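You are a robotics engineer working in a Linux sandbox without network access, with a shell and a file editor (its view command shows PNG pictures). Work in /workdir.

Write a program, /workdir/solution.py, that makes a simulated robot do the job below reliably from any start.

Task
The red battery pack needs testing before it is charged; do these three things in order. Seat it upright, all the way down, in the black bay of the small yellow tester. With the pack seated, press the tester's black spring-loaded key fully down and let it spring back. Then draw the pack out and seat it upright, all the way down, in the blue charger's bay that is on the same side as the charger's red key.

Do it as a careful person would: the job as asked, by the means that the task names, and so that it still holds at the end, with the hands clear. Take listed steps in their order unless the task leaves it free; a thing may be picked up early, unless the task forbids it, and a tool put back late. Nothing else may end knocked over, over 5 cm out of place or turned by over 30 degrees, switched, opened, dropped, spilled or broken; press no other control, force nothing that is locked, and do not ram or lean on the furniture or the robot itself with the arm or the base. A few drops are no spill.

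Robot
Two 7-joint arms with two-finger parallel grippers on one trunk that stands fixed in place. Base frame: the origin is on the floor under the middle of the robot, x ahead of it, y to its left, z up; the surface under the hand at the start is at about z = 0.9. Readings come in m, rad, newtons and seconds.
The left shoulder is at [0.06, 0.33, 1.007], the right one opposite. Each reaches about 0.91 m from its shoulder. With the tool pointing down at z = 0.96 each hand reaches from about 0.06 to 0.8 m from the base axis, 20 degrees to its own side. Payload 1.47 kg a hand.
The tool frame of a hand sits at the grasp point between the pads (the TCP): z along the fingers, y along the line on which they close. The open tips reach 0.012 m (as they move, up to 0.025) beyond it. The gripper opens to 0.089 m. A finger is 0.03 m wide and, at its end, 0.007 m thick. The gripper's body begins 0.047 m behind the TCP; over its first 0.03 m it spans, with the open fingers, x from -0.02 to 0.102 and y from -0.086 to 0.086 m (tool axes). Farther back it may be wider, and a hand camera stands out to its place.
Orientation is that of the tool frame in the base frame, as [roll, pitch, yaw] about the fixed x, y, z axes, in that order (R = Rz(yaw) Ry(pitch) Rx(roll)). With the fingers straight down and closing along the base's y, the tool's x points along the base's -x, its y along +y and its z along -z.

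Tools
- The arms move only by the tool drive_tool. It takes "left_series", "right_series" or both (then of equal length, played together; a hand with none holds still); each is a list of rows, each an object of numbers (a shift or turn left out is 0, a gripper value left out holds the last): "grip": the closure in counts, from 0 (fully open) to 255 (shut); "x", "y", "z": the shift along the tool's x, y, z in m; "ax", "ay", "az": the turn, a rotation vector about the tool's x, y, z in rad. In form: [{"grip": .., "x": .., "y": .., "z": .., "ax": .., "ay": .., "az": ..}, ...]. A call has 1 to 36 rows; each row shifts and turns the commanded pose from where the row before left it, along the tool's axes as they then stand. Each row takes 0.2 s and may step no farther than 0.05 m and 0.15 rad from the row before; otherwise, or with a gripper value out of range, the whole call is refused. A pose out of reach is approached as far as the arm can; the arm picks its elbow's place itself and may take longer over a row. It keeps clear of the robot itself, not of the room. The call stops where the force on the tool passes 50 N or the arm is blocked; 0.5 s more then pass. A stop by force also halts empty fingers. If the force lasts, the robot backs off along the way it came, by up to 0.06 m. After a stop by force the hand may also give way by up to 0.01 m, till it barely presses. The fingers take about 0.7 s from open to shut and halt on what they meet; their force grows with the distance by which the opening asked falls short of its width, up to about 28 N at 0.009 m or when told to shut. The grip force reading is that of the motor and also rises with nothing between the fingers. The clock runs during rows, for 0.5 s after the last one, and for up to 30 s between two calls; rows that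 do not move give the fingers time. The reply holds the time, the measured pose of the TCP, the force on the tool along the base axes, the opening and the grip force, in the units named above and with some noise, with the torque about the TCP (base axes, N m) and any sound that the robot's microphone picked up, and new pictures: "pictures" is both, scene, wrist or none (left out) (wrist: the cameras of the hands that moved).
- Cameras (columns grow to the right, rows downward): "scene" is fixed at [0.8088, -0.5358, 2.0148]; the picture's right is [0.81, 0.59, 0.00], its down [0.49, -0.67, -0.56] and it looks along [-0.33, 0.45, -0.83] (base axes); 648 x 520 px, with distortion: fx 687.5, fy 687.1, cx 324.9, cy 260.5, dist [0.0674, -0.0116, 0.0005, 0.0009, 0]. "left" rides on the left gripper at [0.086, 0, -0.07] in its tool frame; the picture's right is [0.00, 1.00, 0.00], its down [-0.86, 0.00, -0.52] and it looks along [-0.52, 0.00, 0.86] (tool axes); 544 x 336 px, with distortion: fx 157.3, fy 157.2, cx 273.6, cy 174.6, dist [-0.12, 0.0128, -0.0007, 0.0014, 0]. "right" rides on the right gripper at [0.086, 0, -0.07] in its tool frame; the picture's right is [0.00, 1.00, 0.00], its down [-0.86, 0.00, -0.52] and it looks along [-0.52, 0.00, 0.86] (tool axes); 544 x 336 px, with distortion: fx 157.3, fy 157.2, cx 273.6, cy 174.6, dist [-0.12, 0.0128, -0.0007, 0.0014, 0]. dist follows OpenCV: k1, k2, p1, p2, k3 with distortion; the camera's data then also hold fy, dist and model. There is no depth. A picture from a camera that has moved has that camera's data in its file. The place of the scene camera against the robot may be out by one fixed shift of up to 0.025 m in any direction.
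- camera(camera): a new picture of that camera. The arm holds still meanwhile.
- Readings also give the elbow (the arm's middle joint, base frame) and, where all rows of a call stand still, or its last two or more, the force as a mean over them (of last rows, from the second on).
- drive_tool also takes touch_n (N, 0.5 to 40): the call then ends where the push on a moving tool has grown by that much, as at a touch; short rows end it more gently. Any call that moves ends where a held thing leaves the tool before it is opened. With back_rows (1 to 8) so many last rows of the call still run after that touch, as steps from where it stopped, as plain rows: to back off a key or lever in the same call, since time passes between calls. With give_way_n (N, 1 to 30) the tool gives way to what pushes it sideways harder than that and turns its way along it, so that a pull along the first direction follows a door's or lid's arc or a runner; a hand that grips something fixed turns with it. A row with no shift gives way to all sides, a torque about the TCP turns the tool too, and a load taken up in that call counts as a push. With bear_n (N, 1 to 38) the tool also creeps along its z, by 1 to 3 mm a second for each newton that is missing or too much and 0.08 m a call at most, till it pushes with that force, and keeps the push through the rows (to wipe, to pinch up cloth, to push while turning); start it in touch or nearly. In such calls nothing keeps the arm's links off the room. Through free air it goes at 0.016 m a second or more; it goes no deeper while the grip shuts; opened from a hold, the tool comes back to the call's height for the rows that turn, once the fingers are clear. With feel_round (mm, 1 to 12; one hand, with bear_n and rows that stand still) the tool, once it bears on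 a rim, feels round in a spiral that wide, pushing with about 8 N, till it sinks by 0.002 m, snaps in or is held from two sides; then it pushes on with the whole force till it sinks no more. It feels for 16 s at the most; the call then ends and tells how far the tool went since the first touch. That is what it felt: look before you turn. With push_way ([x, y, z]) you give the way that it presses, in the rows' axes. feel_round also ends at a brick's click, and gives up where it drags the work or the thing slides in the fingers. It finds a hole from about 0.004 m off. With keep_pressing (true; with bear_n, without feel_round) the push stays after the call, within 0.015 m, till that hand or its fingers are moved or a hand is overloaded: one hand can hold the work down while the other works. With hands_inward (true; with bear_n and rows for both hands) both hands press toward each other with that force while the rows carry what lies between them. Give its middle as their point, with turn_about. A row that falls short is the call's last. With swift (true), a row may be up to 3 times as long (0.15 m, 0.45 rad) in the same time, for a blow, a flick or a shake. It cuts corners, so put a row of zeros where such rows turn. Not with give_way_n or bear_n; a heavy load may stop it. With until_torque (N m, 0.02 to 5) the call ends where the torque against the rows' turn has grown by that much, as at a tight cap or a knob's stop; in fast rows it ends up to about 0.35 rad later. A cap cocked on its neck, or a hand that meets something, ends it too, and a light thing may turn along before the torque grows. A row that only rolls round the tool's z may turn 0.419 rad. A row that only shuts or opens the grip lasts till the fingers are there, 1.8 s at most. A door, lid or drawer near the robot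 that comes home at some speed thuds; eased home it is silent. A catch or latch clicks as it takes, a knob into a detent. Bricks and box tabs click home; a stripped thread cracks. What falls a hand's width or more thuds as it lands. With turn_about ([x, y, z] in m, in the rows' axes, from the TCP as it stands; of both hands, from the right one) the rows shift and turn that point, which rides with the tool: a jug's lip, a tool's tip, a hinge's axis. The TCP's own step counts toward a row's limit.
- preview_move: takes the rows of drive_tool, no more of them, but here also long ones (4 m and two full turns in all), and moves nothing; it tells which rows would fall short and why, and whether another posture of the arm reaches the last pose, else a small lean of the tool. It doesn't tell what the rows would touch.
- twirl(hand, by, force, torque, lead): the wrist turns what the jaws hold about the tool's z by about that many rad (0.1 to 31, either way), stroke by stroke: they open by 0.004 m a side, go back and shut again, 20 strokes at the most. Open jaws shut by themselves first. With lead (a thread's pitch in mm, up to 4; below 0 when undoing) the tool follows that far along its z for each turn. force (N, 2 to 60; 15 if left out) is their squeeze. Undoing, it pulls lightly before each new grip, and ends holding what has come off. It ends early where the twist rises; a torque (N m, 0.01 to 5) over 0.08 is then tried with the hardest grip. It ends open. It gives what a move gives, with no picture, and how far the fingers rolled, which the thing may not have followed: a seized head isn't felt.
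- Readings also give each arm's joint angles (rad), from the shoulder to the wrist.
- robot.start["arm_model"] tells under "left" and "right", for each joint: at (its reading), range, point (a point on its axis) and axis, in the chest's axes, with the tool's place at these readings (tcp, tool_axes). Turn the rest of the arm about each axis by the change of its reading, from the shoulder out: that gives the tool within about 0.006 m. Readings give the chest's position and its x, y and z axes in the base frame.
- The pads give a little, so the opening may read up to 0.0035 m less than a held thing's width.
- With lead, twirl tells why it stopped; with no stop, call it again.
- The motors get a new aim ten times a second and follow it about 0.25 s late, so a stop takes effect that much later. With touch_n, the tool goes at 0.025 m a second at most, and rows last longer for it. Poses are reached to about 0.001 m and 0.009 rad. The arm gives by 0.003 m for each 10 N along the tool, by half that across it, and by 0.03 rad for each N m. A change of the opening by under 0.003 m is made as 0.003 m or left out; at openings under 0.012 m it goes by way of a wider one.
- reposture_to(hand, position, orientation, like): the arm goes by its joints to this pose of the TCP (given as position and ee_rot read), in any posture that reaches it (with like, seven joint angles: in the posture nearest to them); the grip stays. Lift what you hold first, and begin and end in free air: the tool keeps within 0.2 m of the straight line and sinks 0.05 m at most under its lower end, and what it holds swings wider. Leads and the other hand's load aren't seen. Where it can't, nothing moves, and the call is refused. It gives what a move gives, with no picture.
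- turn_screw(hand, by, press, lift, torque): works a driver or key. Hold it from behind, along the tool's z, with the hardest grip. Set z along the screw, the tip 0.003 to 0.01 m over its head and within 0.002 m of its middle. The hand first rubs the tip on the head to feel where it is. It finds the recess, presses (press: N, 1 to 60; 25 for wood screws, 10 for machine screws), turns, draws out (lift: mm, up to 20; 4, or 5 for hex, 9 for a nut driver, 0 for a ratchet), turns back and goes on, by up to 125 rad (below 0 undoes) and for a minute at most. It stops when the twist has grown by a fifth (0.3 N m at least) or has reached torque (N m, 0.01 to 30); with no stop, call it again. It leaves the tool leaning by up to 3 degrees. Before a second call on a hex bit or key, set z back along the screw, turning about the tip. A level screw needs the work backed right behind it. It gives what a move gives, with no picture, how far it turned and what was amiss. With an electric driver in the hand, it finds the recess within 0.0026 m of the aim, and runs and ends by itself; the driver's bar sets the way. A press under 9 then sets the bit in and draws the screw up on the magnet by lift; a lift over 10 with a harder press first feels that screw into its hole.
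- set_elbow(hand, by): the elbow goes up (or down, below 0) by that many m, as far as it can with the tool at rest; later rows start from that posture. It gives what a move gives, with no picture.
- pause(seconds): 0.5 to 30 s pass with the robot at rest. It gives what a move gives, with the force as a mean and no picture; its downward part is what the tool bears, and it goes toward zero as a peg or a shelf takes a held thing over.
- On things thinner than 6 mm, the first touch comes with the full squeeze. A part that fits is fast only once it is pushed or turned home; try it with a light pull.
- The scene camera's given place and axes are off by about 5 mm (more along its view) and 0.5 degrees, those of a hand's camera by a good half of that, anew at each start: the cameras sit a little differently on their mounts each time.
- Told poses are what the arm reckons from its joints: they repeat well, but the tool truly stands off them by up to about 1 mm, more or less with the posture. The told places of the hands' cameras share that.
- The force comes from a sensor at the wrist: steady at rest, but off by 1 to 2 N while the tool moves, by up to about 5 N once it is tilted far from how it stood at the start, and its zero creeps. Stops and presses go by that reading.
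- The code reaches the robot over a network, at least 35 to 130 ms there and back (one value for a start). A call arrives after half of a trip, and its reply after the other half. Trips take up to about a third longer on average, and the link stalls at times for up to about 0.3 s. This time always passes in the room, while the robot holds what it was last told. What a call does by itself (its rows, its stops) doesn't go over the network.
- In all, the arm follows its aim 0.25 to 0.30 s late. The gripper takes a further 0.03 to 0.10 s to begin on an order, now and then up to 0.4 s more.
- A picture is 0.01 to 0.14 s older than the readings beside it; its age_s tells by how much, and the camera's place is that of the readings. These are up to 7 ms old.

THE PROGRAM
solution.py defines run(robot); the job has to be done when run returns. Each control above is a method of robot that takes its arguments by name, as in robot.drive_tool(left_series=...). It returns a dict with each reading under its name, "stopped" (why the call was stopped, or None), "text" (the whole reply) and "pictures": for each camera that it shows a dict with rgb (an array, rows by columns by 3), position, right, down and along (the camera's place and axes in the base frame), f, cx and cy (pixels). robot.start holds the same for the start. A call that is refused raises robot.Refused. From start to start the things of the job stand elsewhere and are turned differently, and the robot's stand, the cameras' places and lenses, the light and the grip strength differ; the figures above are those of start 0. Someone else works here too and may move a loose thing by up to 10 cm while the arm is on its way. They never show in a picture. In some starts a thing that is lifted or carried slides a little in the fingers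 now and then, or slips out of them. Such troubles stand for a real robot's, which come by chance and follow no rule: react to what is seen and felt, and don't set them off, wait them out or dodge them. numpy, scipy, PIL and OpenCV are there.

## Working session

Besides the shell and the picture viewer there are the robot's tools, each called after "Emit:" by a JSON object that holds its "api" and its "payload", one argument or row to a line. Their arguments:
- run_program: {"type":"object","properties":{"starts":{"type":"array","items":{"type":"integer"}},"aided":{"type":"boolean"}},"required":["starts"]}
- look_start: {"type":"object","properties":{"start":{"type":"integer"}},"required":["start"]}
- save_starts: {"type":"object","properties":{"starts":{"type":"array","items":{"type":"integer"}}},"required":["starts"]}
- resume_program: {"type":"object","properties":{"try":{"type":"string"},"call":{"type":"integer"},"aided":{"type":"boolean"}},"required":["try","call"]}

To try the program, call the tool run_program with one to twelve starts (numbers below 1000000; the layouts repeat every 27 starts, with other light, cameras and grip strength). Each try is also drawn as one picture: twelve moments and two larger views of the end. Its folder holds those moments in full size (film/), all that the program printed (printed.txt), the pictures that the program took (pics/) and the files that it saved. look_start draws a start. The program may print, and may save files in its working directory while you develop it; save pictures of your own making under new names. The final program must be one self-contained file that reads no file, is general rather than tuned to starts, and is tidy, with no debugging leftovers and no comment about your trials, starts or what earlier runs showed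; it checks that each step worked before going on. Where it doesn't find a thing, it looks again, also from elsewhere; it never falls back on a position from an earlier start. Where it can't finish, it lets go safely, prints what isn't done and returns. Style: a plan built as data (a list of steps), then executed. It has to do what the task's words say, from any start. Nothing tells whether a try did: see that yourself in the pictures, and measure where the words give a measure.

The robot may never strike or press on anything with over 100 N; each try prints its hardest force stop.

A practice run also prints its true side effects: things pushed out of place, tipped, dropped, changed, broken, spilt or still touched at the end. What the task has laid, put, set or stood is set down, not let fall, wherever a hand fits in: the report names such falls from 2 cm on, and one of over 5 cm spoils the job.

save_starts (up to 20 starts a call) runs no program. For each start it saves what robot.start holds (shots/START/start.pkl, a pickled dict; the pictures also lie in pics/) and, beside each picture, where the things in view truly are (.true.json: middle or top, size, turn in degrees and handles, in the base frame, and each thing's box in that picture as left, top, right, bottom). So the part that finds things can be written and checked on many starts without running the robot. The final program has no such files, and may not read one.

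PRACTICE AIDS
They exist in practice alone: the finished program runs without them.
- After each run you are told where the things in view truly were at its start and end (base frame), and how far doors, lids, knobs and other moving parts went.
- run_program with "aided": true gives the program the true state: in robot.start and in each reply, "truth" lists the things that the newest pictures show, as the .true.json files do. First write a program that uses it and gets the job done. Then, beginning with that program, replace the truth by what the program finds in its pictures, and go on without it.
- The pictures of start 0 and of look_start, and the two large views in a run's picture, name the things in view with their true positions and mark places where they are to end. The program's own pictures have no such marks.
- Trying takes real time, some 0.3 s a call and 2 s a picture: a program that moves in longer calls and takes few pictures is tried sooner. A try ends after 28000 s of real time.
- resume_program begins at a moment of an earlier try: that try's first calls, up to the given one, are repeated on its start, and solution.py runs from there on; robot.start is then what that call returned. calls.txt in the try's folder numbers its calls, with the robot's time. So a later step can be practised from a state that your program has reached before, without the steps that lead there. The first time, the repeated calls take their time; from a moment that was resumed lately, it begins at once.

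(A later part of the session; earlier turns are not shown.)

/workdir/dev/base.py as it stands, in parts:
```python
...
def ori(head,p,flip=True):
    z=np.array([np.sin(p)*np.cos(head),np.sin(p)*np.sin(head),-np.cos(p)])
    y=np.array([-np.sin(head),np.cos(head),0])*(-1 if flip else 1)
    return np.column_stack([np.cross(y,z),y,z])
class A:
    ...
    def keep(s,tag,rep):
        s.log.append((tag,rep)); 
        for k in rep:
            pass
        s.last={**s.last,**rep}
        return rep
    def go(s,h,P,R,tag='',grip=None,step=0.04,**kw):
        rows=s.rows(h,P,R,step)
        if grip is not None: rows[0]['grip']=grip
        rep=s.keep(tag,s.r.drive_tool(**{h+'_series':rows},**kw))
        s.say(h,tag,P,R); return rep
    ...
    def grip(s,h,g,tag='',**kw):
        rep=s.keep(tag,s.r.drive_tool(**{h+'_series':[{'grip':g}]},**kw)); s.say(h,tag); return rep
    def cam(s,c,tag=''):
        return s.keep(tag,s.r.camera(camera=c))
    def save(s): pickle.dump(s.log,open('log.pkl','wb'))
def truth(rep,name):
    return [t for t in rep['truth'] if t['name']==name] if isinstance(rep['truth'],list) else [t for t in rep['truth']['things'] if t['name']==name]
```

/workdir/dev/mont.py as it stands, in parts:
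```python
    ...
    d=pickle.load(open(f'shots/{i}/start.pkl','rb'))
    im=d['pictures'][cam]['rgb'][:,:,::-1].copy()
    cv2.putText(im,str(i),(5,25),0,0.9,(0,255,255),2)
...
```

Emit:
{"api": "run_program", "payload": {
  "starts": [5],
  "aided": true
}}

```text
start 5: the program ran to its end; ended at 42 s after 29 calls; force stops 0; side effects: none; picture: runs/004_start5/film.png
truly, at the start (base frame, m): battery pack middle [0.498, 0.058, 0.932], turned 144.0 degrees; tester bay top [0.679, 0.112, 0.937], turned -90.0 degrees; test key middle [0.647, 0.078, 0.935], slid to -0.0 (shut 0.0, open 0.002); charger right bay top [0.828, 0.079, 0.947], turned -90.0 degrees; insulating tape middle [0.575, 0.1, 0.909], turned -90.0 degrees; battery pack middle [0.5, -0.12, 0.932], turned -90.0 degrees; soldering iron cord middle [0.646, 0.261, 0.906]; battery tester middle [0.665, 0.1, 0.929], turned -90.0 degrees; nail brush middle [0.575, 0.47, 0.917], turned -86.0 degrees; knurled shaft cap middle [0.595, -0.085, 0.942], turned -90.0 degrees; knurled shaft cap middle [0.615, -0.025, 0.942], turned -90.0 degrees; brushless motor middle [0.595, -0.085, 0.922], turned -90.0 degrees; brushless motor middle [0.615, -0.025, 0.922], turned -90.0 degrees; circuit board middle [0.67, 0.415, 0.905], turned -96.0 degrees
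truly, at the end (base frame, m): battery pack middle [0.498, 0.058, 0.932], turned 144.0 degrees; tester bay top [0.679, 0.112, 0.937], turned -90.0 degrees; test key middle [0.647, 0.078, 0.935], slid to -0.0 (shut 0.0, open 0.002); charger right bay top [0.828, 0.079, 0.947], turned -90.0 degrees; knurled shaft cap middle [0.615, -0.025, 0.942], turned -90.0 degrees; knurled shaft cap middle [0.595, -0.085, 0.942], turned -90.0 degrees; brushless motor middle [0.615, -0.025, 0.922], turned -90.0 degrees; nut middle [0.705, -0.035, 0.907], turned -90.0 degrees; nut middle [0.717, -0.065, 0.907], turned -73.0 degrees; brushless motor middle [0.595, -0.085, 0.922], turned -90.0 degrees; nut middle [0.705, -0.095, 0.907], turned -56.0 degrees; nut middle [0.717, -0.125, 0.907], turned -39.0 degrees; hex key middle [0.77, -0.07, 0.905], turned -80.0 degrees; battery tester middle [0.665, 0.1, 0.929], turned -90.0 degrees; stubby screwdriver middle [0.835, -0.06, 0.919], turned -98.0 degrees; battery pack middle [0.5, -0.12, 0.932], turned -90.0 degrees
truly, parts that move: test key slides from 0 (shut) to 2 (open) mm: -0 at the start, -0 to -0 on the way, -0 at the end; charger power key slides from 0 (shut) to 2 (open) mm: -0 at the start, -0 to -0 on the way, -0 at the end
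park t 2.8 p [ 0.2502 -0.4495  1.1498] err [ 0.2  0.5 -0.2] [0.21 0.   0.02] F [0.1, -0.3, 0.4] w 0.0889 0.1 q [ 0.85 -1.14 -0.5   2.09 -0.52  2.08 -2.79] stop None
[ 0.670545 -0.039482  1.139805] [-0.52128891  0.51889683 -0.6774983 ] [ 0.48016406 -0.47796069 -0.73552434]
front t 9.2 p [ 0.6704 -0.039   1.1401] err [-0.1  0.5  0.3] [ 0.13 -0.02 -0.16] F [2.2, -1.4, 0.6] w 0.0889 0.0 q [ 1.11  0.43 -0.8   1.41  0.75  0.79  2.46] stop None
front t 10.9 p [ 0.6702 -0.0392  1.1401]  F [2.3, -1.6, 0.7] w 0.0889 0.0 q [ 1.11  0.43 -0.8   1.41  0.75  0.79  2.46] stop None
front t 13.0 p [ 0.6702 -0.0392  1.1401]  F [2.2, -1.4, 0.7] w 0.0336 0.1 q [ 1.11  0.43 -0.8   1.41  0.75  0.79  2.46] stop None
front t 15.1 p [ 0.6702 -0.0392  1.1401]  F [2.3, -1.4, 0.6] w 0.0 22.8 q [ 1.11  0.43 -0.8   1.41  0.75  0.79  2.46] stop None
side t 17.3 p [ 0.6705 -0.0399  1.1403] err [-0.  -0.4  0.5] [ 0.15 -0.09 -0.04] F [2.4, -1.6, 0.4] w 0.0 22.8 q [0.18 0.35 0.41 1.45 0.08 0.65 1.25] stop None
side t 19.6 p [ 0.6707 -0.0398  1.1401]  F [2.7, -1.7, 0.4] w 0.0889 0.0 q [0.18 0.35 0.4  1.45 0.08 0.65 1.25] stop None
side t 21.8 p [ 0.6707 -0.0398  1.1401]  F [2.4, -1.6, 0.5] w 0.0336 0.0 q [0.18 0.35 0.4  1.45 0.08 0.65 1.25] stop None
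side t 23.7 p [ 0.6707 -0.0398  1.1401]  F [2.5, -1.6, 0.5] w 0.0 22.9 q [0.18 0.35 0.4  1.45 0.08 0.65 1.25] stop None
back t 26.0 p [ 0.6703 -0.0403  1.1398] err [-0.2 -0.8 -0. ] [-0.03  0.06  0.  ] F [2.1, -1.8, 0.4] w 0.0 22.3 q [-0.28  0.53  1.05  1.44 -0.44  0.69 -0.02] stop None
back t 28.3 p [ 0.6707 -0.0397  1.1394]  F [2.0, -1.3, 0.4] w 0.0889 0.1 q [-0.28  0.53  1.05  1.44 -0.44  0.69 -0.02] stop None
back t 30.6 p [ 0.6707 -0.0397  1.1394]  F [2.1, -1.3, 0.4] w 0.0336 0.1 q [-0.28  0.53  1.05  1.44 -0.44  0.69 -0.02] stop None
back t 32.6 p [ 0.6707 -0.0397  1.1394]  F [1.9, -1.4, 0.4] w 0.0 22.7 q [-0.28  0.53  1.05  1.44 -0.44  0.69 -0.02] stop None
side2 t 35.3 p [ 0.6708 -0.0394  1.1391] err [ 0.3  0.1 -0.7] [ 0.11 -0.05 -0.12] F [2.0, -1.6, 0.5] w 0.0 22.5 q [-0.23  0.48  0.95  1.44 -0.34  0.67 -1.66] stop None
side2 t 37.6 p [ 0.6709 -0.0394  1.1395]  F [2.1, -1.3, 0.6] w 0.0889 0.1 q [-0.23  0.48  0.95  1.44 -0.34  0.67 -1.66] stop None
side2 t 39.7 p [ 0.6709 -0.0394  1.1395]  F [1.9, -1.4, 0.7] w 0.0336 0.0 q [-0.23  0.48  0.95  1.44 -0.34  0.67 -1.66] stop None
side2 t 41.9 p [ 0.6709 -0.0393  1.1395]  F [2.0, -1.3, 0.6] w 0.0 22.3 q [-0.23  0.48  0.95  1.44 -0.34  0.67 -1.66] stop None
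```

```bash
cd /workdir && cat > dev/camlib.py <<'E'
import numpy as np,cv2,pickle
from scipy.spatial.transform import Rotation as Ro
def project(c,P):
    P=np.asarray(P,float); d=P-np.array(c['position'])
    x=d@np.array(c['right']);y=d@np.array(c['down']);z=d@np.array(c['along'])
    x=x/z;y=y/z;k1,k2,p1,p2,k3=c['dist'];r2=x*x+y*y;s=1+r2*(k1+r2*(k2+r2*k3))
    return np.stack([c['f']*(x*s+2*p1*x*y+p2*(r2+2*x*x))+c['cx'],c['fy']*(y*s+p1*(r2+2*y*y)+2*p2*x*y)+c['cy']],-1)
def ortho(c,O,U,V,ur,vr,res):
    u=np.arange(ur[0],ur[1],res);v=np.arange(vr[0],vr[1],res)
    P=O+u[None,:,None]*U+v[:,None,None]*V
    px=project(c,P).astype(np.float32)
    return cv2.remap(c['rgb'],px[...,0],px[...,1],cv2.INTER_CUBIC)
def pose(r,h): return np.array(r[h+'_position']),Ro.from_euler('xyz',r[h+'_ee_rot']).as_matrix()
E
cat > dev/grip.py <<'E'
from camlib import *
L=dict(pickle.load(open('../runs/004_start5/log.pkl','rb')))
ims=[]
for n in ['front0','front158','front255','side0','side158','side255']:
    r=L[n];p,R=pose(r,'left')
    U=R[:,1] if 'front' in n else R[:,0]
    im=ortho(r['pictures']['scene'],p,U,R[:,2],(-.1,.12),(-.16,.04),0.0004)[:,:,::-1].copy()
    im=(255*(im/255.)**0.6).astype(np.uint8)
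    for k in range(-100,121,20):
        x=int((k+100)/.4);cv2.line(im,(x,0),(x,500),(0,255,0) if k else (0,0,255),1);cv2.putText(im,str(k),(x,12),0,.4,(255,0,0))
    for k in range(-160,41,20):
        y=int((k+160)/.4);cv2.line(im,(0,y),(550,y),(0,255,0) if k else (0,0,255),1);cv2.putText(im,str(k),(0,y),0,.4,(255,0,0))
    ims.append(im)
cv2.imwrite('t.png',np.vstack([np.hstack(ims[:3]),np.hstack(ims[3:])]))
E
cd dev && python3 grip.py
```

```text
(no output)
```

View /workdir/dev/t.png

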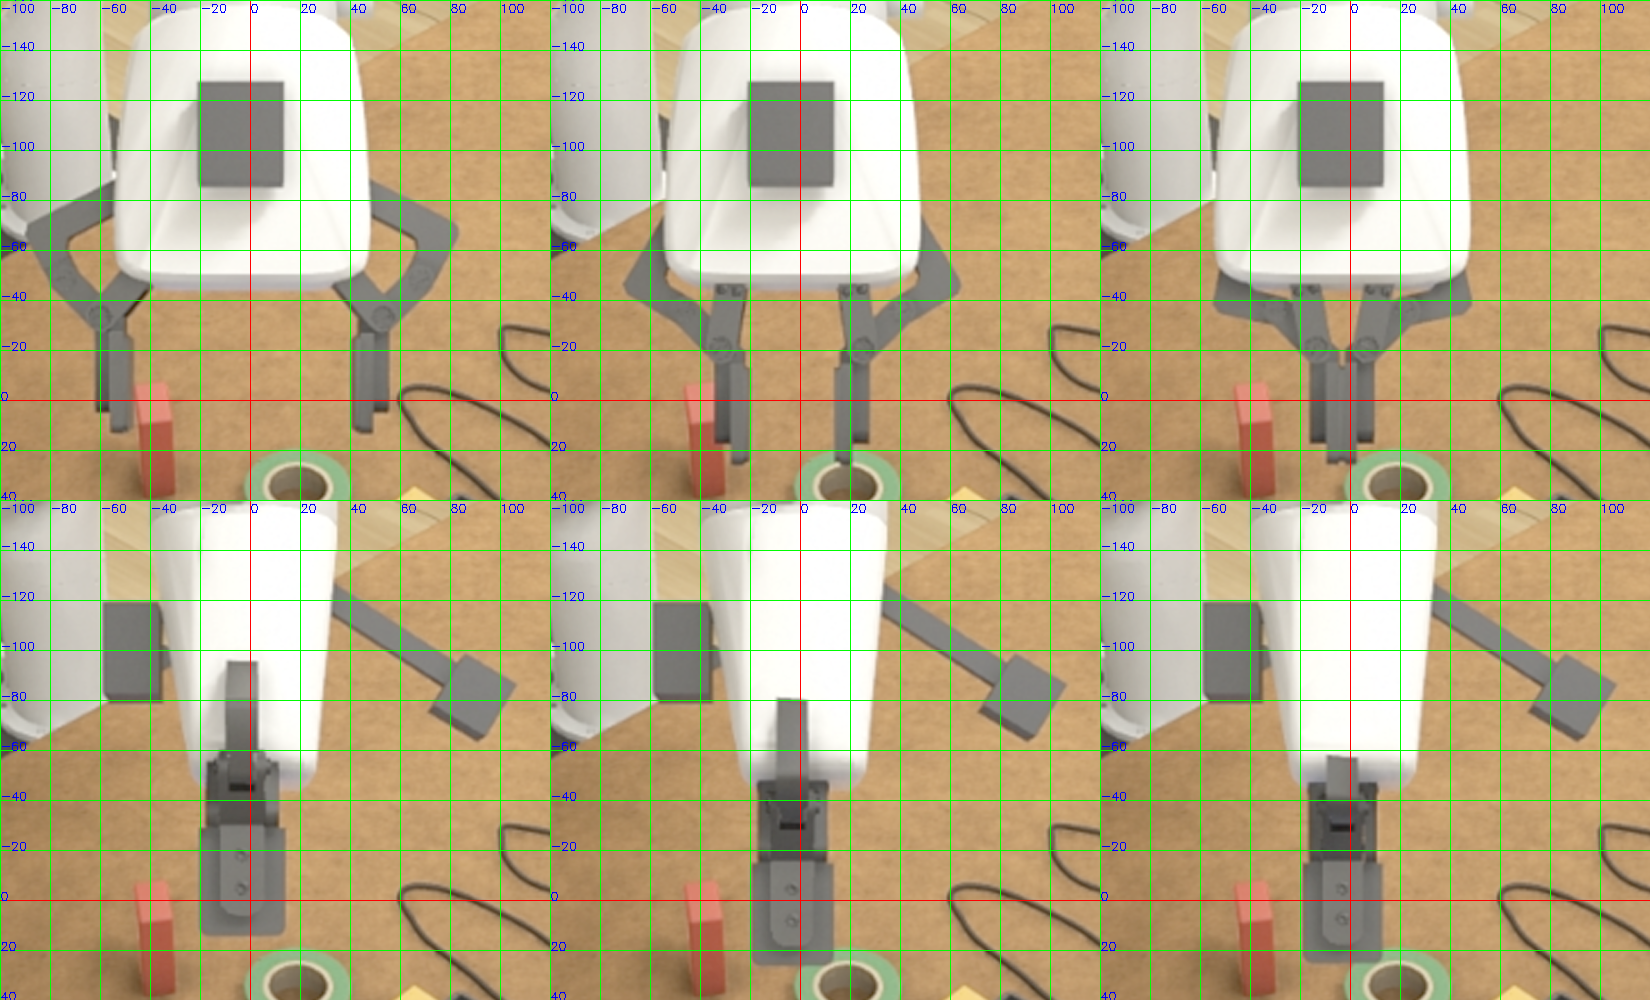

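```bash
cd /workdir && cat dev/base.py - > solution.py <<'E'
def run(robot):
    a=A(robot); h='left'; rad=np.radians
    def pk(rep):
        t=truth(rep,'battery pack')
        return min(t,key=lambda x:np.linalg.norm(np.array(x['centre'])-a.pose(h)[0]))
    def show(tag):
        rep=a.cam(h,tag); p,R=a.pose(h); t=pk(rep)
        print('   PACK',tag,t['centre'],t['yaw'],t['tilt'],'intool',np.round(R.T@(np.array(t['centre'])-p)*1000,1),[ (x['centre'],x['yaw'],x['tilt']) for x in truth(rep,'battery tester')])
    def fine(P,R,tag,**k):
        a.go(h,P,R,tag,**k); a.go(h,P,R,tag+'+')
    def steps(d,n,tag,lim=25):
        for i in range(n):
            p,R=a.pose(h); v=R.T@np.array(d)
            rep=a.keep(tag,robot.drive_tool(**{h+'_series':[dict(x=v[0],y=v[1],z=v[2]),{},{}]}))
            print(tag,i,rep[h+'_position'],rep[h+'_contact_force'],rep['stopped'],[k+':'+str(rep[k]) for k in rep if 'sound' in k or 'hear' in k],[x['now'] for x in truth(rep,'test key')])
            if rep[h+'_contact_force'][2]>lim: break
    try:
        S=robot.start
        tb=np.array(truth(S,'tester bay')[0]['top']); cb=np.array(truth(S,'charger right bay')[0]['top']); key=np.array(truth(S,'test key')[0]['handles'][0])
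        red=truth(S,'battery pack')[0]
        a.go('right',[0.25,-0.4,1.2],ori(0,0,False),'park')
        a.go(h,[0.4,0.1,1.15],ori(rad(90),0,False),'turn')
        a.go(h,[0.4,0.05,1.12],ori(0,rad(30)),'turn',pictures='both')
        head=(rad(red['yaw']+90)+np.pi/2+0.5)%np.pi-np.pi/2-0.5
        R=ori(head,rad(20)); top=np.array(red['centre'])+[0,0,0.032]
        G=lambda top,R: top-[0,0,0.012]-0.005*R[:,2]
        a.go(h,G(top,R)+[0,0,0.06],R,'above',grip=80,pictures='wrist')
        fine(G(top,R),R,'at'); show('pre')
        a.grip(h,255,'shut'); show('held')
        a.go(h,G(top,R)+[0,0,0.08],R,'lift'); show('lifted')
        R=ori(0,rad(20)); top=tb+[0,0,0.064]
        a.go(h,G(top,R)+[0,0,0.045],R,'over'); fine(G(top,R)+[0,0,0.025],R,'over'); show('over')
        steps([0,0,-0.004],5,'in'); steps([0,0,-0.001],14,'in')
        print(a.last['text']); show('in')
        steps([0,0,0.002],3,'relax',99)
        a.grip(h,80,'open'); show('released')
        a.go(h,G(top,R)+[0,0,0.05],R,'up',pictures='both')
        R=ori(rad(-15),rad(30)); K=key-R@[-0.0135,0,0.025]
        a.go(h,K+[0,0,0.08],R,'overkey',grip=255,pictures='wrist')
        fine(K+[0,0,0.005],R,'key'); show('key')
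        steps([0,0,-0.001],14,'key',15); show('pressed'); a.cam('scene')
        a.go(h,K+[0,0,0.09],R,'up',pictures='wrist')
        R=ori(0,rad(50))
        a.go(h,G(top,R)+[0,0,0.05],R,'above2',grip=80,pictures='wrist')
        fine(G(top,R),R,'at2'); show('pre2')
        a.grip(h,255,'shut'); show('held2')
        steps([0,0,0.002],5,'out',99); steps([0,0,0.01],4,'out',99); show('out')
        top=cb+[0,0,0.064]
        a.go(h,G(top,R)+[0,0,0.035],R,'over'); fine(G(top,R)+[0,0,0.025],R,'over2'); show('over2'); a.cam('scene')
        steps([0,0,-0.004],5,'in'); steps([0,0,-0.001],14,'in'); show('in2')
        steps([0,0,0.002],3,'relax',99)
        a.grip(h,80,'open'); show('released')
        a.go(h,G(top,R)+[-0.06,0,0.06],R,'up',pictures='both')
    finally: a.save()
E
```

```text
(no output)
```

Emit:
{"api": "run_program", "payload": {
  "starts": [5],
  "aided": true
}}

```text
start 5: the program ran to its end; ended at 123 s after 107 calls; force stops 0; side effects: none; picture: runs/005_start5/film.png
truly, at the start (base frame, m): battery pack middle [0.498, 0.058, 0.932], turned 144.0 degrees; tester bay top [0.679, 0.112, 0.937], turned -90.0 degrees; test key middle [0.647, 0.078, 0.935], slid to -0.0 (shut 0.0, open 0.002); charger right bay top [0.828, 0.079, 0.947], turned -90.0 degrees; insulating tape middle [0.575, 0.1, 0.909], turned -90.0 degrees; battery pack middle [0.5, -0.12, 0.932], turned -90.0 degrees; soldering iron cord middle [0.646, 0.261, 0.906]; battery tester middle [0.665, 0.1, 0.929], turned -90.0 degrees; nail brush middle [0.575, 0.47, 0.917], turned -86.0 degrees; knurled shaft cap middle [0.595, -0.085, 0.942], turned -90.0 degrees; knurled shaft cap middle [0.615, -0.025, 0.942], turned -90.0 degrees; brushless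 motor middle [0.595, -0.085, 0.922], turned -90.0 degrees; brushless motor middle [0.615, -0.025, 0.922], turned -90.0 degrees; circuit board middle [0.67, 0.415, 0.905], turned -96.0 degrees
truly, at the end (base frame, m): battery pack middle [0.735, 0.148, 0.91], turned 110.0 degrees; tester bay top [0.673, 0.112, 0.937], turned -88.0 degrees; test key middle [0.642, 0.078, 0.935], slid to -0.0 (shut 0.0, open 0.002); charger right bay top [0.828, 0.079, 0.947], turned -90.0 degrees; battery charger middle [0.82, 0.105, 0.934], turned -90.0 degrees; battery tester middle [0.66, 0.1, 0.929], turned -88.0 degrees; nut middle [0.705, -0.035, 0.907], turned -90.0 degrees; stubby screwdriver middle [0.835, -0.06, 0.919], turned -98.0 degrees; soldering station middle [0.85, 0.23, 0.943], turned -90.0 degrees; nut middle [0.717, -0.065, 0.907], turned -73.0 degrees; temperature dial middle [0.779, 0.252, 0.929], turned to 90.0 degrees (shut 0.0, open 270.0); knurled shaft cap middle [0.615, -0.025, 0.942], turned -90.0 degrees; hex key middle [0.77, -0.07, 0.905], turned -80.0 degrees; test weight middle [0.915, -0.01, 0.922], turned -90.0 degrees; brushless motor middle [0.615, -0.025, 0.922], turned -90.0 degrees; nut middle [0.705, -0.095, 0.907], turned -56.0 degrees
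truly, parts that move: test key slides from 0 (shut) to 2 (open) mm: -0 at the start, -0 to 2 on the way, -0 at the end; charger power key slides from 0 (shut) to 2 (open) mm: -0 at the start, -0 to -0 on the way, -0 at the end; soldering station power key slides from 0 (shut) to 2 (open) mm: -0 at the start, -0 to -0 on the way, -0 at the end; temperature dial turns from 0 (shut) to 270 (open) degrees: 90 at the start, 90 to 90 on the way, 90 at the end
-0.3] None [] []
   PACK out [0.68, 0.111, 1.015] 90.0 2 intool [-17.2   0.3  20.7] [([0.665, 0.1, 0.929], -90.0, 0)]
over t 91.7 p [0.8241 0.0798 1.038 ] err [-0.1  0.8  0.8] [-0.13 -0.02 -0.04] F [1.9, -2.6, 0.4] w 0.0339 27.8 q [ 0.4   0.69 -0.08  1.24 -0.55  0.44  0.76] stop None
over2 t 92.5 p [0.8236 0.0779 1.0263] err [-0.6 -1.1 -0.9] [-0.02 -0.02 -0.14] F [1.9, -2.8, 0.1] w 0.0339 27.1 q [ 0.41  0.7  -0.09  1.25 -0.56  0.42  0.78] stop None
over2+ t 93.4 p [0.8251 0.0796 1.0275] err [0.9 0.6 0.3] [-0.02 -0.02 -0.03] F [2.1, -2.7, 0.0] w 0.0339 27.7 q [ 0.4   0.7  -0.09  1.24 -0.56  0.42  0.78] stop None
   PACK over2 [0.83, 0.079, 1.001] 90.0 2 intool [-17.2   0.6  20.8] [([0.665, 0.1, 0.929], -90.0, 0)]
in 0 [0.8245, 0.0794, 1.0257] [2.9, -3.0, 3.2] None [] [-0.0]
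in 1 [0.8243, 0.0793, 1.0256] [1.4, -2.3, 6.1] None [] [-0.0]
in 2 [0.8242, 0.0793, 1.0256] [0.5, -2.0, 9.3] None [] [-0.0]
in 3 [0.8241, 0.0792, 1.0255] [-0.1, -1.7, 12.4] None [] [-0.0]
in 4 [0.824, 0.0791, 1.0254] [-0.8, -1.2, 15.5] None [] [-0.0]
in 0 [0.8241, 0.0789, 1.0253] [-0.8, -1.3, 16.2] None [] [-0.0]
in 1 [0.824, 0.0789, 1.0253] [0.9, -2.1, 17.0] None [] [-0.0]
in 2 [0.8241, 0.0789, 1.0253] [-0.3, -2.4, 17.8] None [] [-0.0]
in 3 [0.824, 0.0789, 1.0255] [0.5, -2.3, 18.6] None [] [-0.0]
in 4 [0.8242, 0.0788, 1.0255] [-0.4, -2.3, 19.5] None [] [-0.0]
in 5 [0.8241, 0.0787, 1.0255] [0.0, -1.9, 20.2] None [] [-0.0]
in 6 [0.8241, 0.0786, 1.0254] [0.1, -2.0, 21.1] None [] [-0.0]
in 7 [0.8242, 0.0785, 1.0254] [-0.1, -2.0, 21.7] None [] [-0.0]
in 8 [0.8242, 0.0784, 1.0254] [-0.4, -1.9, 22.6] None [] [-0.0]
in 9 [0.8244, 0.0784, 1.0251] [-0.7, -1.8, 23.4] None [] [-0.0]
in 10 [0.8242, 0.0784, 1.0251] [0.7, -2.5, 23.8] None [] [-0.0]
in 11 [0.8245, 0.0783, 1.0251] [-1.7, -1.7, 25.1] None [] [-0.0]
   PACK in2 [0.831, 0.078, 0.999] 90.0 4 intool [-16.7   0.1  21.1] [([0.665, 0.1, 0.929], -90.0, 0)]
relax 0 [0.8245, 0.0784, 1.0251] [0.5, -3.0, 23.4] None [] [-0.0]
relax 1 [0.8246, 0.0784, 1.0251] [0.9, -3.0, 21.6] None [] [-0.0]
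relax 2 [0.8247, 0.0784, 1.0252] [1.5, -3.1, 20.1] None [] [-0.0]
open t 120.9 p [0.8245 0.0784 1.0253]  F [2.2, -2.8, 0.6] w 0.0612 0.2 q [ 0.43  0.69 -0.13  1.28 -0.59  0.35  0.83] stop None
   PACK released [0.735, 0.148, 0.91] 110.0 90 intool [-145.8  -70.    -0.4] [([0.66, 0.1, 0.929], -88.0, 0)]
up t 122.8 p [0.7657 0.079  1.0392] err [  1.5   0.  -23. ] [0.25 2.27 0.4 ] F [2.4, -2.6, 0.4] w 0.0612 0.0 q [ 0.48  0.49 -0.13  1.52 -0.6   0.42  0.85] stop None
```

```bash
cd /workdir && head -n 112 runs/005_start5/printed.txt | cut -c1-175 | sed 's/ stop None//; s/None \[\] //' | grep -v "right_\|chest" | head -100
```

```text
park t 2.6 p [ 0.25   -0.3999  1.1995] err [ 0.   0.1 -0.5] [0.21 0.   0.02] F [0.2, 0.2, 0.3] w 0.0889 0.1 q [ 0.79 -0.96 -0.39  1.95 -0.37  2.09 -2.77]
turn t 5.8 p [0.4001 0.1006 1.1493] err [ 0.1  0.6 -0.7] [ 0.11  0.15 -0.01] F [-0.4, -0.1, 0.4] w 0.0889 0.0 q [ 1.18 -0.22 -0.49  1.72 -0.1   1.62 -0.88]
turn t 9.1 p [0.4006 0.0498 1.1198] err [ 0.6 -0.2 -0.2] [-0.08  0.09  0.07] F [1.2, -1.5, 0.8] w 0.0889 0.1 q [ 0.89 -0.41 -0.02  2.15 -0.45  1.09  1.02]
above t 11.4 p [0.4973 0.0565 1.0182] err [ 0.3 -0.1  1.5] [ 0.07 -0.29 -0.1 ] F [-0.3, -1.1, 0.7] w 0.0609 0.0 q [ 0.73  0.13 -0.02  1.76 -0.36  1.29  1.76]
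at t 12.4 p [0.4971 0.0567 0.9561] err [ 0.1  0.1 -0.6] [-0.14  0.21 -0.05] F [-0.1, -0.9, 0.1] w 0.0609 0.1 q [ 0.72  0.18 -0.02  1.88 -0.38  1.14  1.81]
at+ t 13.3 p [0.4966 0.0564 0.956 ] err [-0.4 -0.2 -0.7] [ 0.29 -0.17  0.33] F [-0.1, -0.9, 0.3] w 0.0609 0.0 q [ 0.72  0.18 -0.02  1.88 -0.39  1.14  1.82]
   PACK pre [0.498, 0.058, 0.932] 144.0 0 intool [-6.4  0.2 23.2] [([0.665, 0.1, 0.929], -90.0, 0)]
shut t 15.2 p [0.4967 0.0564 0.956 ]  F [0.1, -1.1, 0.2] w 0.0339 28.0 q [ 0.72  0.18 -0.02  1.88 -0.39  1.14  1.82]
   PACK held [0.498, 0.058, 0.932] 144.0 0 intool [-6.4  0.1 23.2] [([0.665, 0.1, 0.929], -90.0, 0)]
lift t 16.6 p [0.4968 0.0571 1.0368] err [-0.2  0.5  0.1] [-0.21  0.11  0.3 ] F [-0.1, -0.9, -0.7] w 0.0339 27.7 q [ 0.72  0.13 -0.01  1.71 -0.35  1.34  1.74]
   PACK lifted [0.498, 0.058, 1.013] 144.0 0 intool [-6.7  0.4 22.9] [([0.665, 0.1, 0.929], -90.0, 0)]
over t 18.9 p [0.677  0.1112 1.0408] err [-0.3 -0.8  2.1] [ 0.03 -0.11  0.01] F [0.2, -1.0, 0.2] w 0.0339 27.9 q [ 0.38  0.36 -0.01  1.47 -0.15  0.99  0.44]
over t 19.9 p [0.6781 0.1136 1.017 ] err [ 0.8  1.6 -1.7] [0.03 0.   0.13] F [0.8, -1.1, -0.4] w 0.0339 28.1 q [ 0.43  0.37 -0.07  1.53 -0.13  0.92  0.43]
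over+ t 20.8 p [0.6774 0.111  1.0196] err [ 0.1 -1.   0.9] [ 0.02  0.   -0.28] F [0.6, -0.9, -0.3] w 0.0339 27.7 q [ 0.43  0.37 -0.06  1.52 -0.13  0.93  0.43]
   PACK over [0.68, 0.111, 0.995] 90.0 0 intool [-6. -0. 24.] [([0.665, 0.1, 0.929], -90.0, 0)]
in 0 [0.6774, 0.1111, 1.0151] [0.8, -0.7, -0.1] [-0.0]
in 1 [0.6774, 0.1109, 1.011] [0.6, -0.8, -0.3] [-0.0]
in 2 [0.6773, 0.1111, 1.007] [0.8, -1.0, -0.1] [-0.0]
in 3 [0.6776, 0.1111, 1.0029] [0.8, -1.1, -0.4] [-0.0]
in 4 [0.6773, 0.1113, 0.9988] [0.6, -1.0, -0.2] [-0.0]
in 0 [0.6774, 0.1111, 0.9977] [0.8, -0.9, -0.6] [-0.0]
in 1 [0.6774, 0.1111, 0.9979] [0.6, -1.0, -0.4] [-0.0]
in 2 [0.6775, 0.1112, 0.9963] [0.8, -1.0, 0.0] [-0.0]
in 3 [0.6775, 0.1113, 0.9952] [0.9, -1.0, -0.3] [-0.0]
in 4 [0.6774, 0.1113, 0.9939] [0.9, -1.1, 0.0] [-0.0]
in 5 [0.6775, 0.1113, 0.994] [0.8, -1.0, 0.0] [-0.0]
in 6 [0.6776, 0.1111, 0.993] [0.8, -1.0, 0.6] [-0.0]
in 7 [0.6776, 0.1111, 0.9929] [0.6, -0.7, 2.5] [-0.0]
in 8 [0.6776, 0.1111, 0.9929] [0.4, -0.6, 4.0] [-0.0]
in 9 [0.6776, 0.1111, 0.9929] [0.1, -0.3, 5.1] [-0.0]
in 10 [0.6777, 0.111, 0.9929] [-0.4, -0.2, 6.1] [-0.0]
in 11 [0.6778, 0.111, 0.9929] [-0.8, -0.2, 7.2] [-0.0]
in 12 [0.6779, 0.1109, 0.9929] [-1.1, 0.2, 8.2] [-0.0]
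in 13 [0.6778, 0.111, 0.9929] [0.0, -0.8, 8.9] [-0.0]
time: 44.7
left_position: [0.6778, 0.111, 0.9929]
left_ee_rot: [3.14, -0.354, -0.005]
left_contact_force: [0.0, -0.8, 8.9]
left_mean force: [0.02, -0.7, 8.93]
left_wrist_torque: [0.19, 0.21, 0.07]
left_gripper_width: 0.0339
left_grasp_force: 28.0
left_joint angles: [0.429, 0.38, -0.065, 1.585, -0.133, 0.848, 0.438]
left_elbow: [0.2041, 0.2681, 1.26]
left joints allow a turn about the tool's z of: [3.665, -3.142]
   PACK in [0.68, 0.111, 0.969] 90.0 0 intool [-6.2 -0.  23.2] [([0.665, 0.1, 0.929], -90.0, 0)]
relax 0 [0.6778, 0.111, 0.9929] [1.2, -1.0, 6.6] [-0.0]
relax 1 [0.678, 0.1109, 0.9929] [0.4, -0.5, 4.9] [-0.0]
relax 2 [0.6775, 0.1112, 0.9929] [0.9, -0.7, 3.1] [-0.0]
open t 49.6 p [0.6777 0.1112 0.9919]  F [0.9, -1.1, 0.6] w 0.0612 0.1 q [ 0.43  0.38 -0.06  1.58 -0.13  0.86  0.44]
   PACK released [0.68, 0.111, 0.969] 90.0 0 intool [-5.7  0.2 22.3] [([0.665, 0.1, 0.929], -90.0, 0)]
up t 50.8 p [0.6766 0.1124 1.0438] err [-0.7  0.4  0.1] [0.03 0.   0.18] F [0.6, -1.0, 0.5] w 0.0612 0.0 q [ 0.43  0.36 -0.06  1.47 -0.12  1.    0.43]
overkey t 52.0 p [0.6461 0.0781 1.0448] err [-0.1 -0.1 -0.6] [ 0.1  -0.11 -0.22] F [1.6, -1.1, 0.2] w 0.0 22.6 q [ 0.43  0.18 -0.01  1.79 -0.14  0.65  0.25]
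key t 53.3 p [0.6461 0.0776 0.9706] err [-0.1 -0.6  0.2] [-0.12  0.25 -0.11] F [1.5, -1.2, 0.5] w 0.0 22.3 q [ 0.43  0.25 -0.01  1.92 -0.16  0.46  0.28]
key+ t 54.2 p [0.6466 0.0781 0.9707] err [ 0.4 -0.1  0.3] [ 0.26 -0.09  0.44] F [1.5, -1.2, 0.8] w 0.0 22.3 q [ 0.44  0.25 -0.02  1.92 -0.18  0.46  0.3 ]
   PACK key [0.68, 0.111, 0.969] 90.0 0 intool [ 19.9 -40.2  13.7] [([0.665, 0.1, 0.929], -90.0, 0)]
key 0 [0.6465, 0.0784, 0.9697] [1.3, -1.4, 0.5] [-0.0]
key 1 [0.6466, 0.0784, 0.9687] [1.6, -1.5, 0.7] [-0.0]
key 2 [0.6466, 0.0784, 0.9677] [1.6, -1.4, 0.6] [-0.0]
key 3 [0.6465, 0.0783, 0.9667] [1.4, -1.4, 0.5] [-0.0]
key 4 [0.6466, 0.0785, 0.9656] [1.4, -1.2, 0.5] [-0.0]
key 5 [0.6467, 0.0784, 0.9646] [1.3, -1.4, 0.6] [-0.0]
key 6 [0.6468, 0.0783, 0.9641] [1.8, -1.4, 1.6] [0.0]
key 7 [0.6466, 0.0783, 0.9633] [1.7, -1.3, 2.1] None ['heard:click'] [0.001]
key 8 [0.6467, 0.0784, 0.9621] [1.6, -1.4, 3.3] [0.002]
key 9 [0.6467, 0.0784, 0.9621] [1.1, -1.1, 4.2] [0.002]
key 10 [0.6467, 0.0784, 0.962] [0.7, -0.9, 5.5] [0.002]
key 11 [0.6467, 0.0784, 0.962] [0.2, -0.5, 6.5] [0.002]
key 12 [0.6467, 0.0784, 0.9619] [-0.3, -0.4, 7.8] [0.002]
key 13 [0.6467, 0.0784, 0.9619] [-0.8, -0.1, 8.9] [0.002]
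   PACK pressed [0.68, 0.111, 0.969] 90.0 0 intool [ 24.2 -40.    6.1] [([0.665, 0.1, 0.929], -90.0, 0)]
up t 73.4 p [0.6469 0.0779 1.0495] err [ 0.7 -0.3 -5.9] [-0.12  0.25 -0.11] F [1.6, -1.2, 0.7] w 0.0 21.8 q [ 0.42  0.18  0.    1.78 -0.12  0.67  0.24]
above2 t 74.9 p [0.675  0.1122 1.0426] err [-0.2  0.2  0.4] [ 0.21 -0.02  0.07] F [2.4, -3.1, 0.5] w 0.0612 0.0 q [ 0.57  0.16 -0.24  1.96 -0.9   0.3   1.13]
at2 t 76.0 p [0.6753 0.1125 0.9926] err [0.1 0.5 0.4] [-0.13 -0.19  0.07] F [2.0, -3.1, 1.0] w 0.0612 0.1 q [ 0.61  0.24 -0.31  1.98 -1.12  0.21  1.37]
at2+ t 76.8 p [0.6745 0.1117 0.9917] err [-0.7 -0.3 -0.5] [-0.13 -0.08 -0.04] F [1.8, -3.0, 0.8] w 0.0612 0.0 q [ 0.61  0.24 -0.31  1.98 -1.12  0.21  1.37]
   PACK pre2 [0.68, 0.111, 0.969] 90.0 0 intool [-13.9   0.6  18.8] [([0.665, 0.1, 0.929], -90.0, 0)]
shut t 78.7 p [0.6746 0.1116 0.9919]  F [2.4, -2.7, 0.8] w 0.0339 27.5 q [ 0.61  0.24 -0.3   1.98 -1.11  0.21  1.36]
   PACK held2 [0.68, 0.111, 0.969] 90.0 0 intool [-14.1   0.6  18.9] [([0.665, 0.1, 0.929], -90.0, 0)]
out 0 [0.6746, 0.1116, 0.9939] [2.3, -2.7, -0.1] []
out 1 [0.6748, 0.1117, 0.9956] [2.3, -2.7, 0.0] []
out 2 [0.6749, 0.1116, 0.9975] [2.3, -2.6, 0.0] []
out 3 [0.6747, 0.1115, 1.0001] [2.3, -2.7, 0.0] []
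out 4 [0.6748, 0.1115, 1.0018] [2.3, -2.9, 0.1] []
out 0 [0.6749, 0.1117, 1.0121] [2.3, -2.8, -0.1] []
out 1 [0.6751, 0.1116, 1.0215] [2.4, -2.9, 0.1] []
out 2 [0.6752, 0.1113, 1.0316] [2.1, -3.1, 0.1] []
out 3 [0.6752, 0.1113, 1.0415] [2.5, -2.7, -0.3] []
   PACK out [0.68, 0.111, 1.015] 90.0 2 intool [-17.2   0.3  20.7] [([0.665, 0.1, 0.929], -90.0, 0)]
over t 91.7 p [0.8241 0.0798 1.038 ] err [-0.1  0.8  0.8] [-0.13 -0.02 -0.04] F [1.9, -2.6, 0.4] w 0.0339 27.8 q [ 0.4   0.69 -0.08  1.24 -0.55  0.44  0.76]
over2 t 92.5 p [0.8236 0.0779 1.0263] err [-0.6 -1.1 -0.9] [-0.02 -0.02 -0.14] F [1.9, -2.8, 0.1] w 0.0339 27.1 q [ 0.41  0.7  -0.09  1.25 -0.56  0.42  0.78]
over2+ t 93.4 p [0.8251 0.0796 1.0275] err [0.9 0.6 0.3] [-0.02 -0.02 -0.03] F [2.1, -2.7, 0.0] w 0.0339 27.7 q [ 0.4   0.7  -0.09  1.24 -0.56  0.42  0.78]
   PACK over2 [0.83, 0.079, 1.001] 90.0 2 intool [-17.2   0.6  20.8] [([0.665, 0.1, 0.929], -90.0, 0)]
in 0 [0.8245, 0.0794, 1.0257] [2.9, -3.0, 3.2] [-0.0]
in 1 [0.8243, 0.0793, 1.0256] [1.4, -2.3, 6.1] [-0.0]
in 2 [0.8242, 0.0793, 1.0256] [0.5, -2.0, 9.3] [-0.0]
in 3 [0.8241, 0.0792, 1.0255] [-0.1, -1.7, 12.4] [-0.0]
in 4 [0.824, 0.0791, 1.0254] [-0.8, -1.2, 15.5] [-0.0]
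in 0 [0.8241, 0.0789, 1.0253] [-0.8, -1.3, 16.2] [-0.0]
in 1 [0.824, 0.0789, 1.0253] [0.9, -2.1, 17.0] [-0.0]
in 2 [0.8241, 0.0789, 1.0253] [-0.3, -2.4, 17.8] [-0.0]
```

```bash
cd /workdir && cat > dev/dump.py <<'E'
import pickle,sys,cv2,numpy as np
# dump.py run cam cols scale crop tag...
run,cam,cols,scale,crop=sys.argv[1:6]; cols=int(cols); scale=float(scale)
L=pickle.load(open(f'{run}/log.pkl','rb')); ims=[]
for i,(t,r) in enumerate(L):
    if (t in sys.argv[6:] or str(i) in sys.argv[6:] or len(sys.argv)==6):
      for c,p in (r.get('pictures') or {}).items():
        if not (c==cam or cam=='all' or (cam=='wrist' and c!='scene')): continue
        im=p['rgb'][:,:,::-1]
        if crop!='-':
            a=[int(v) for v in crop.split(',')]; im=im[a[1]:a[3],a[0]:a[2]]
        im=cv2.resize(im,None,fx=scale,fy=scale,interpolation=cv2.INTER_CUBIC)
        cv2.putText(im,f'{i} {t} {c}',(3,14),0,0.5,(0,255,255),1); ims.append(im)
H=max(i.shape[0] for i in ims);W=max(i.shape[1] for i in ims)
ims=[cv2.copyMakeBorder(i,0,H-i.shape[0],0,W-i.shape[1],0) for i in ims]
while len(ims)%cols: ims.append(ims[0]*0)
cv2.imwrite('/workdir/dev/t.png',np.vstack([np.hstack(ims[k:k+cols]) for k in range(0,len(ims),cols)]))
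E
python3 dev/dump.py runs/005_start5 left 4 2.2 175,130,375,310 pre held over in released key pre2 held2 out over2
```

```text
(no output)
```

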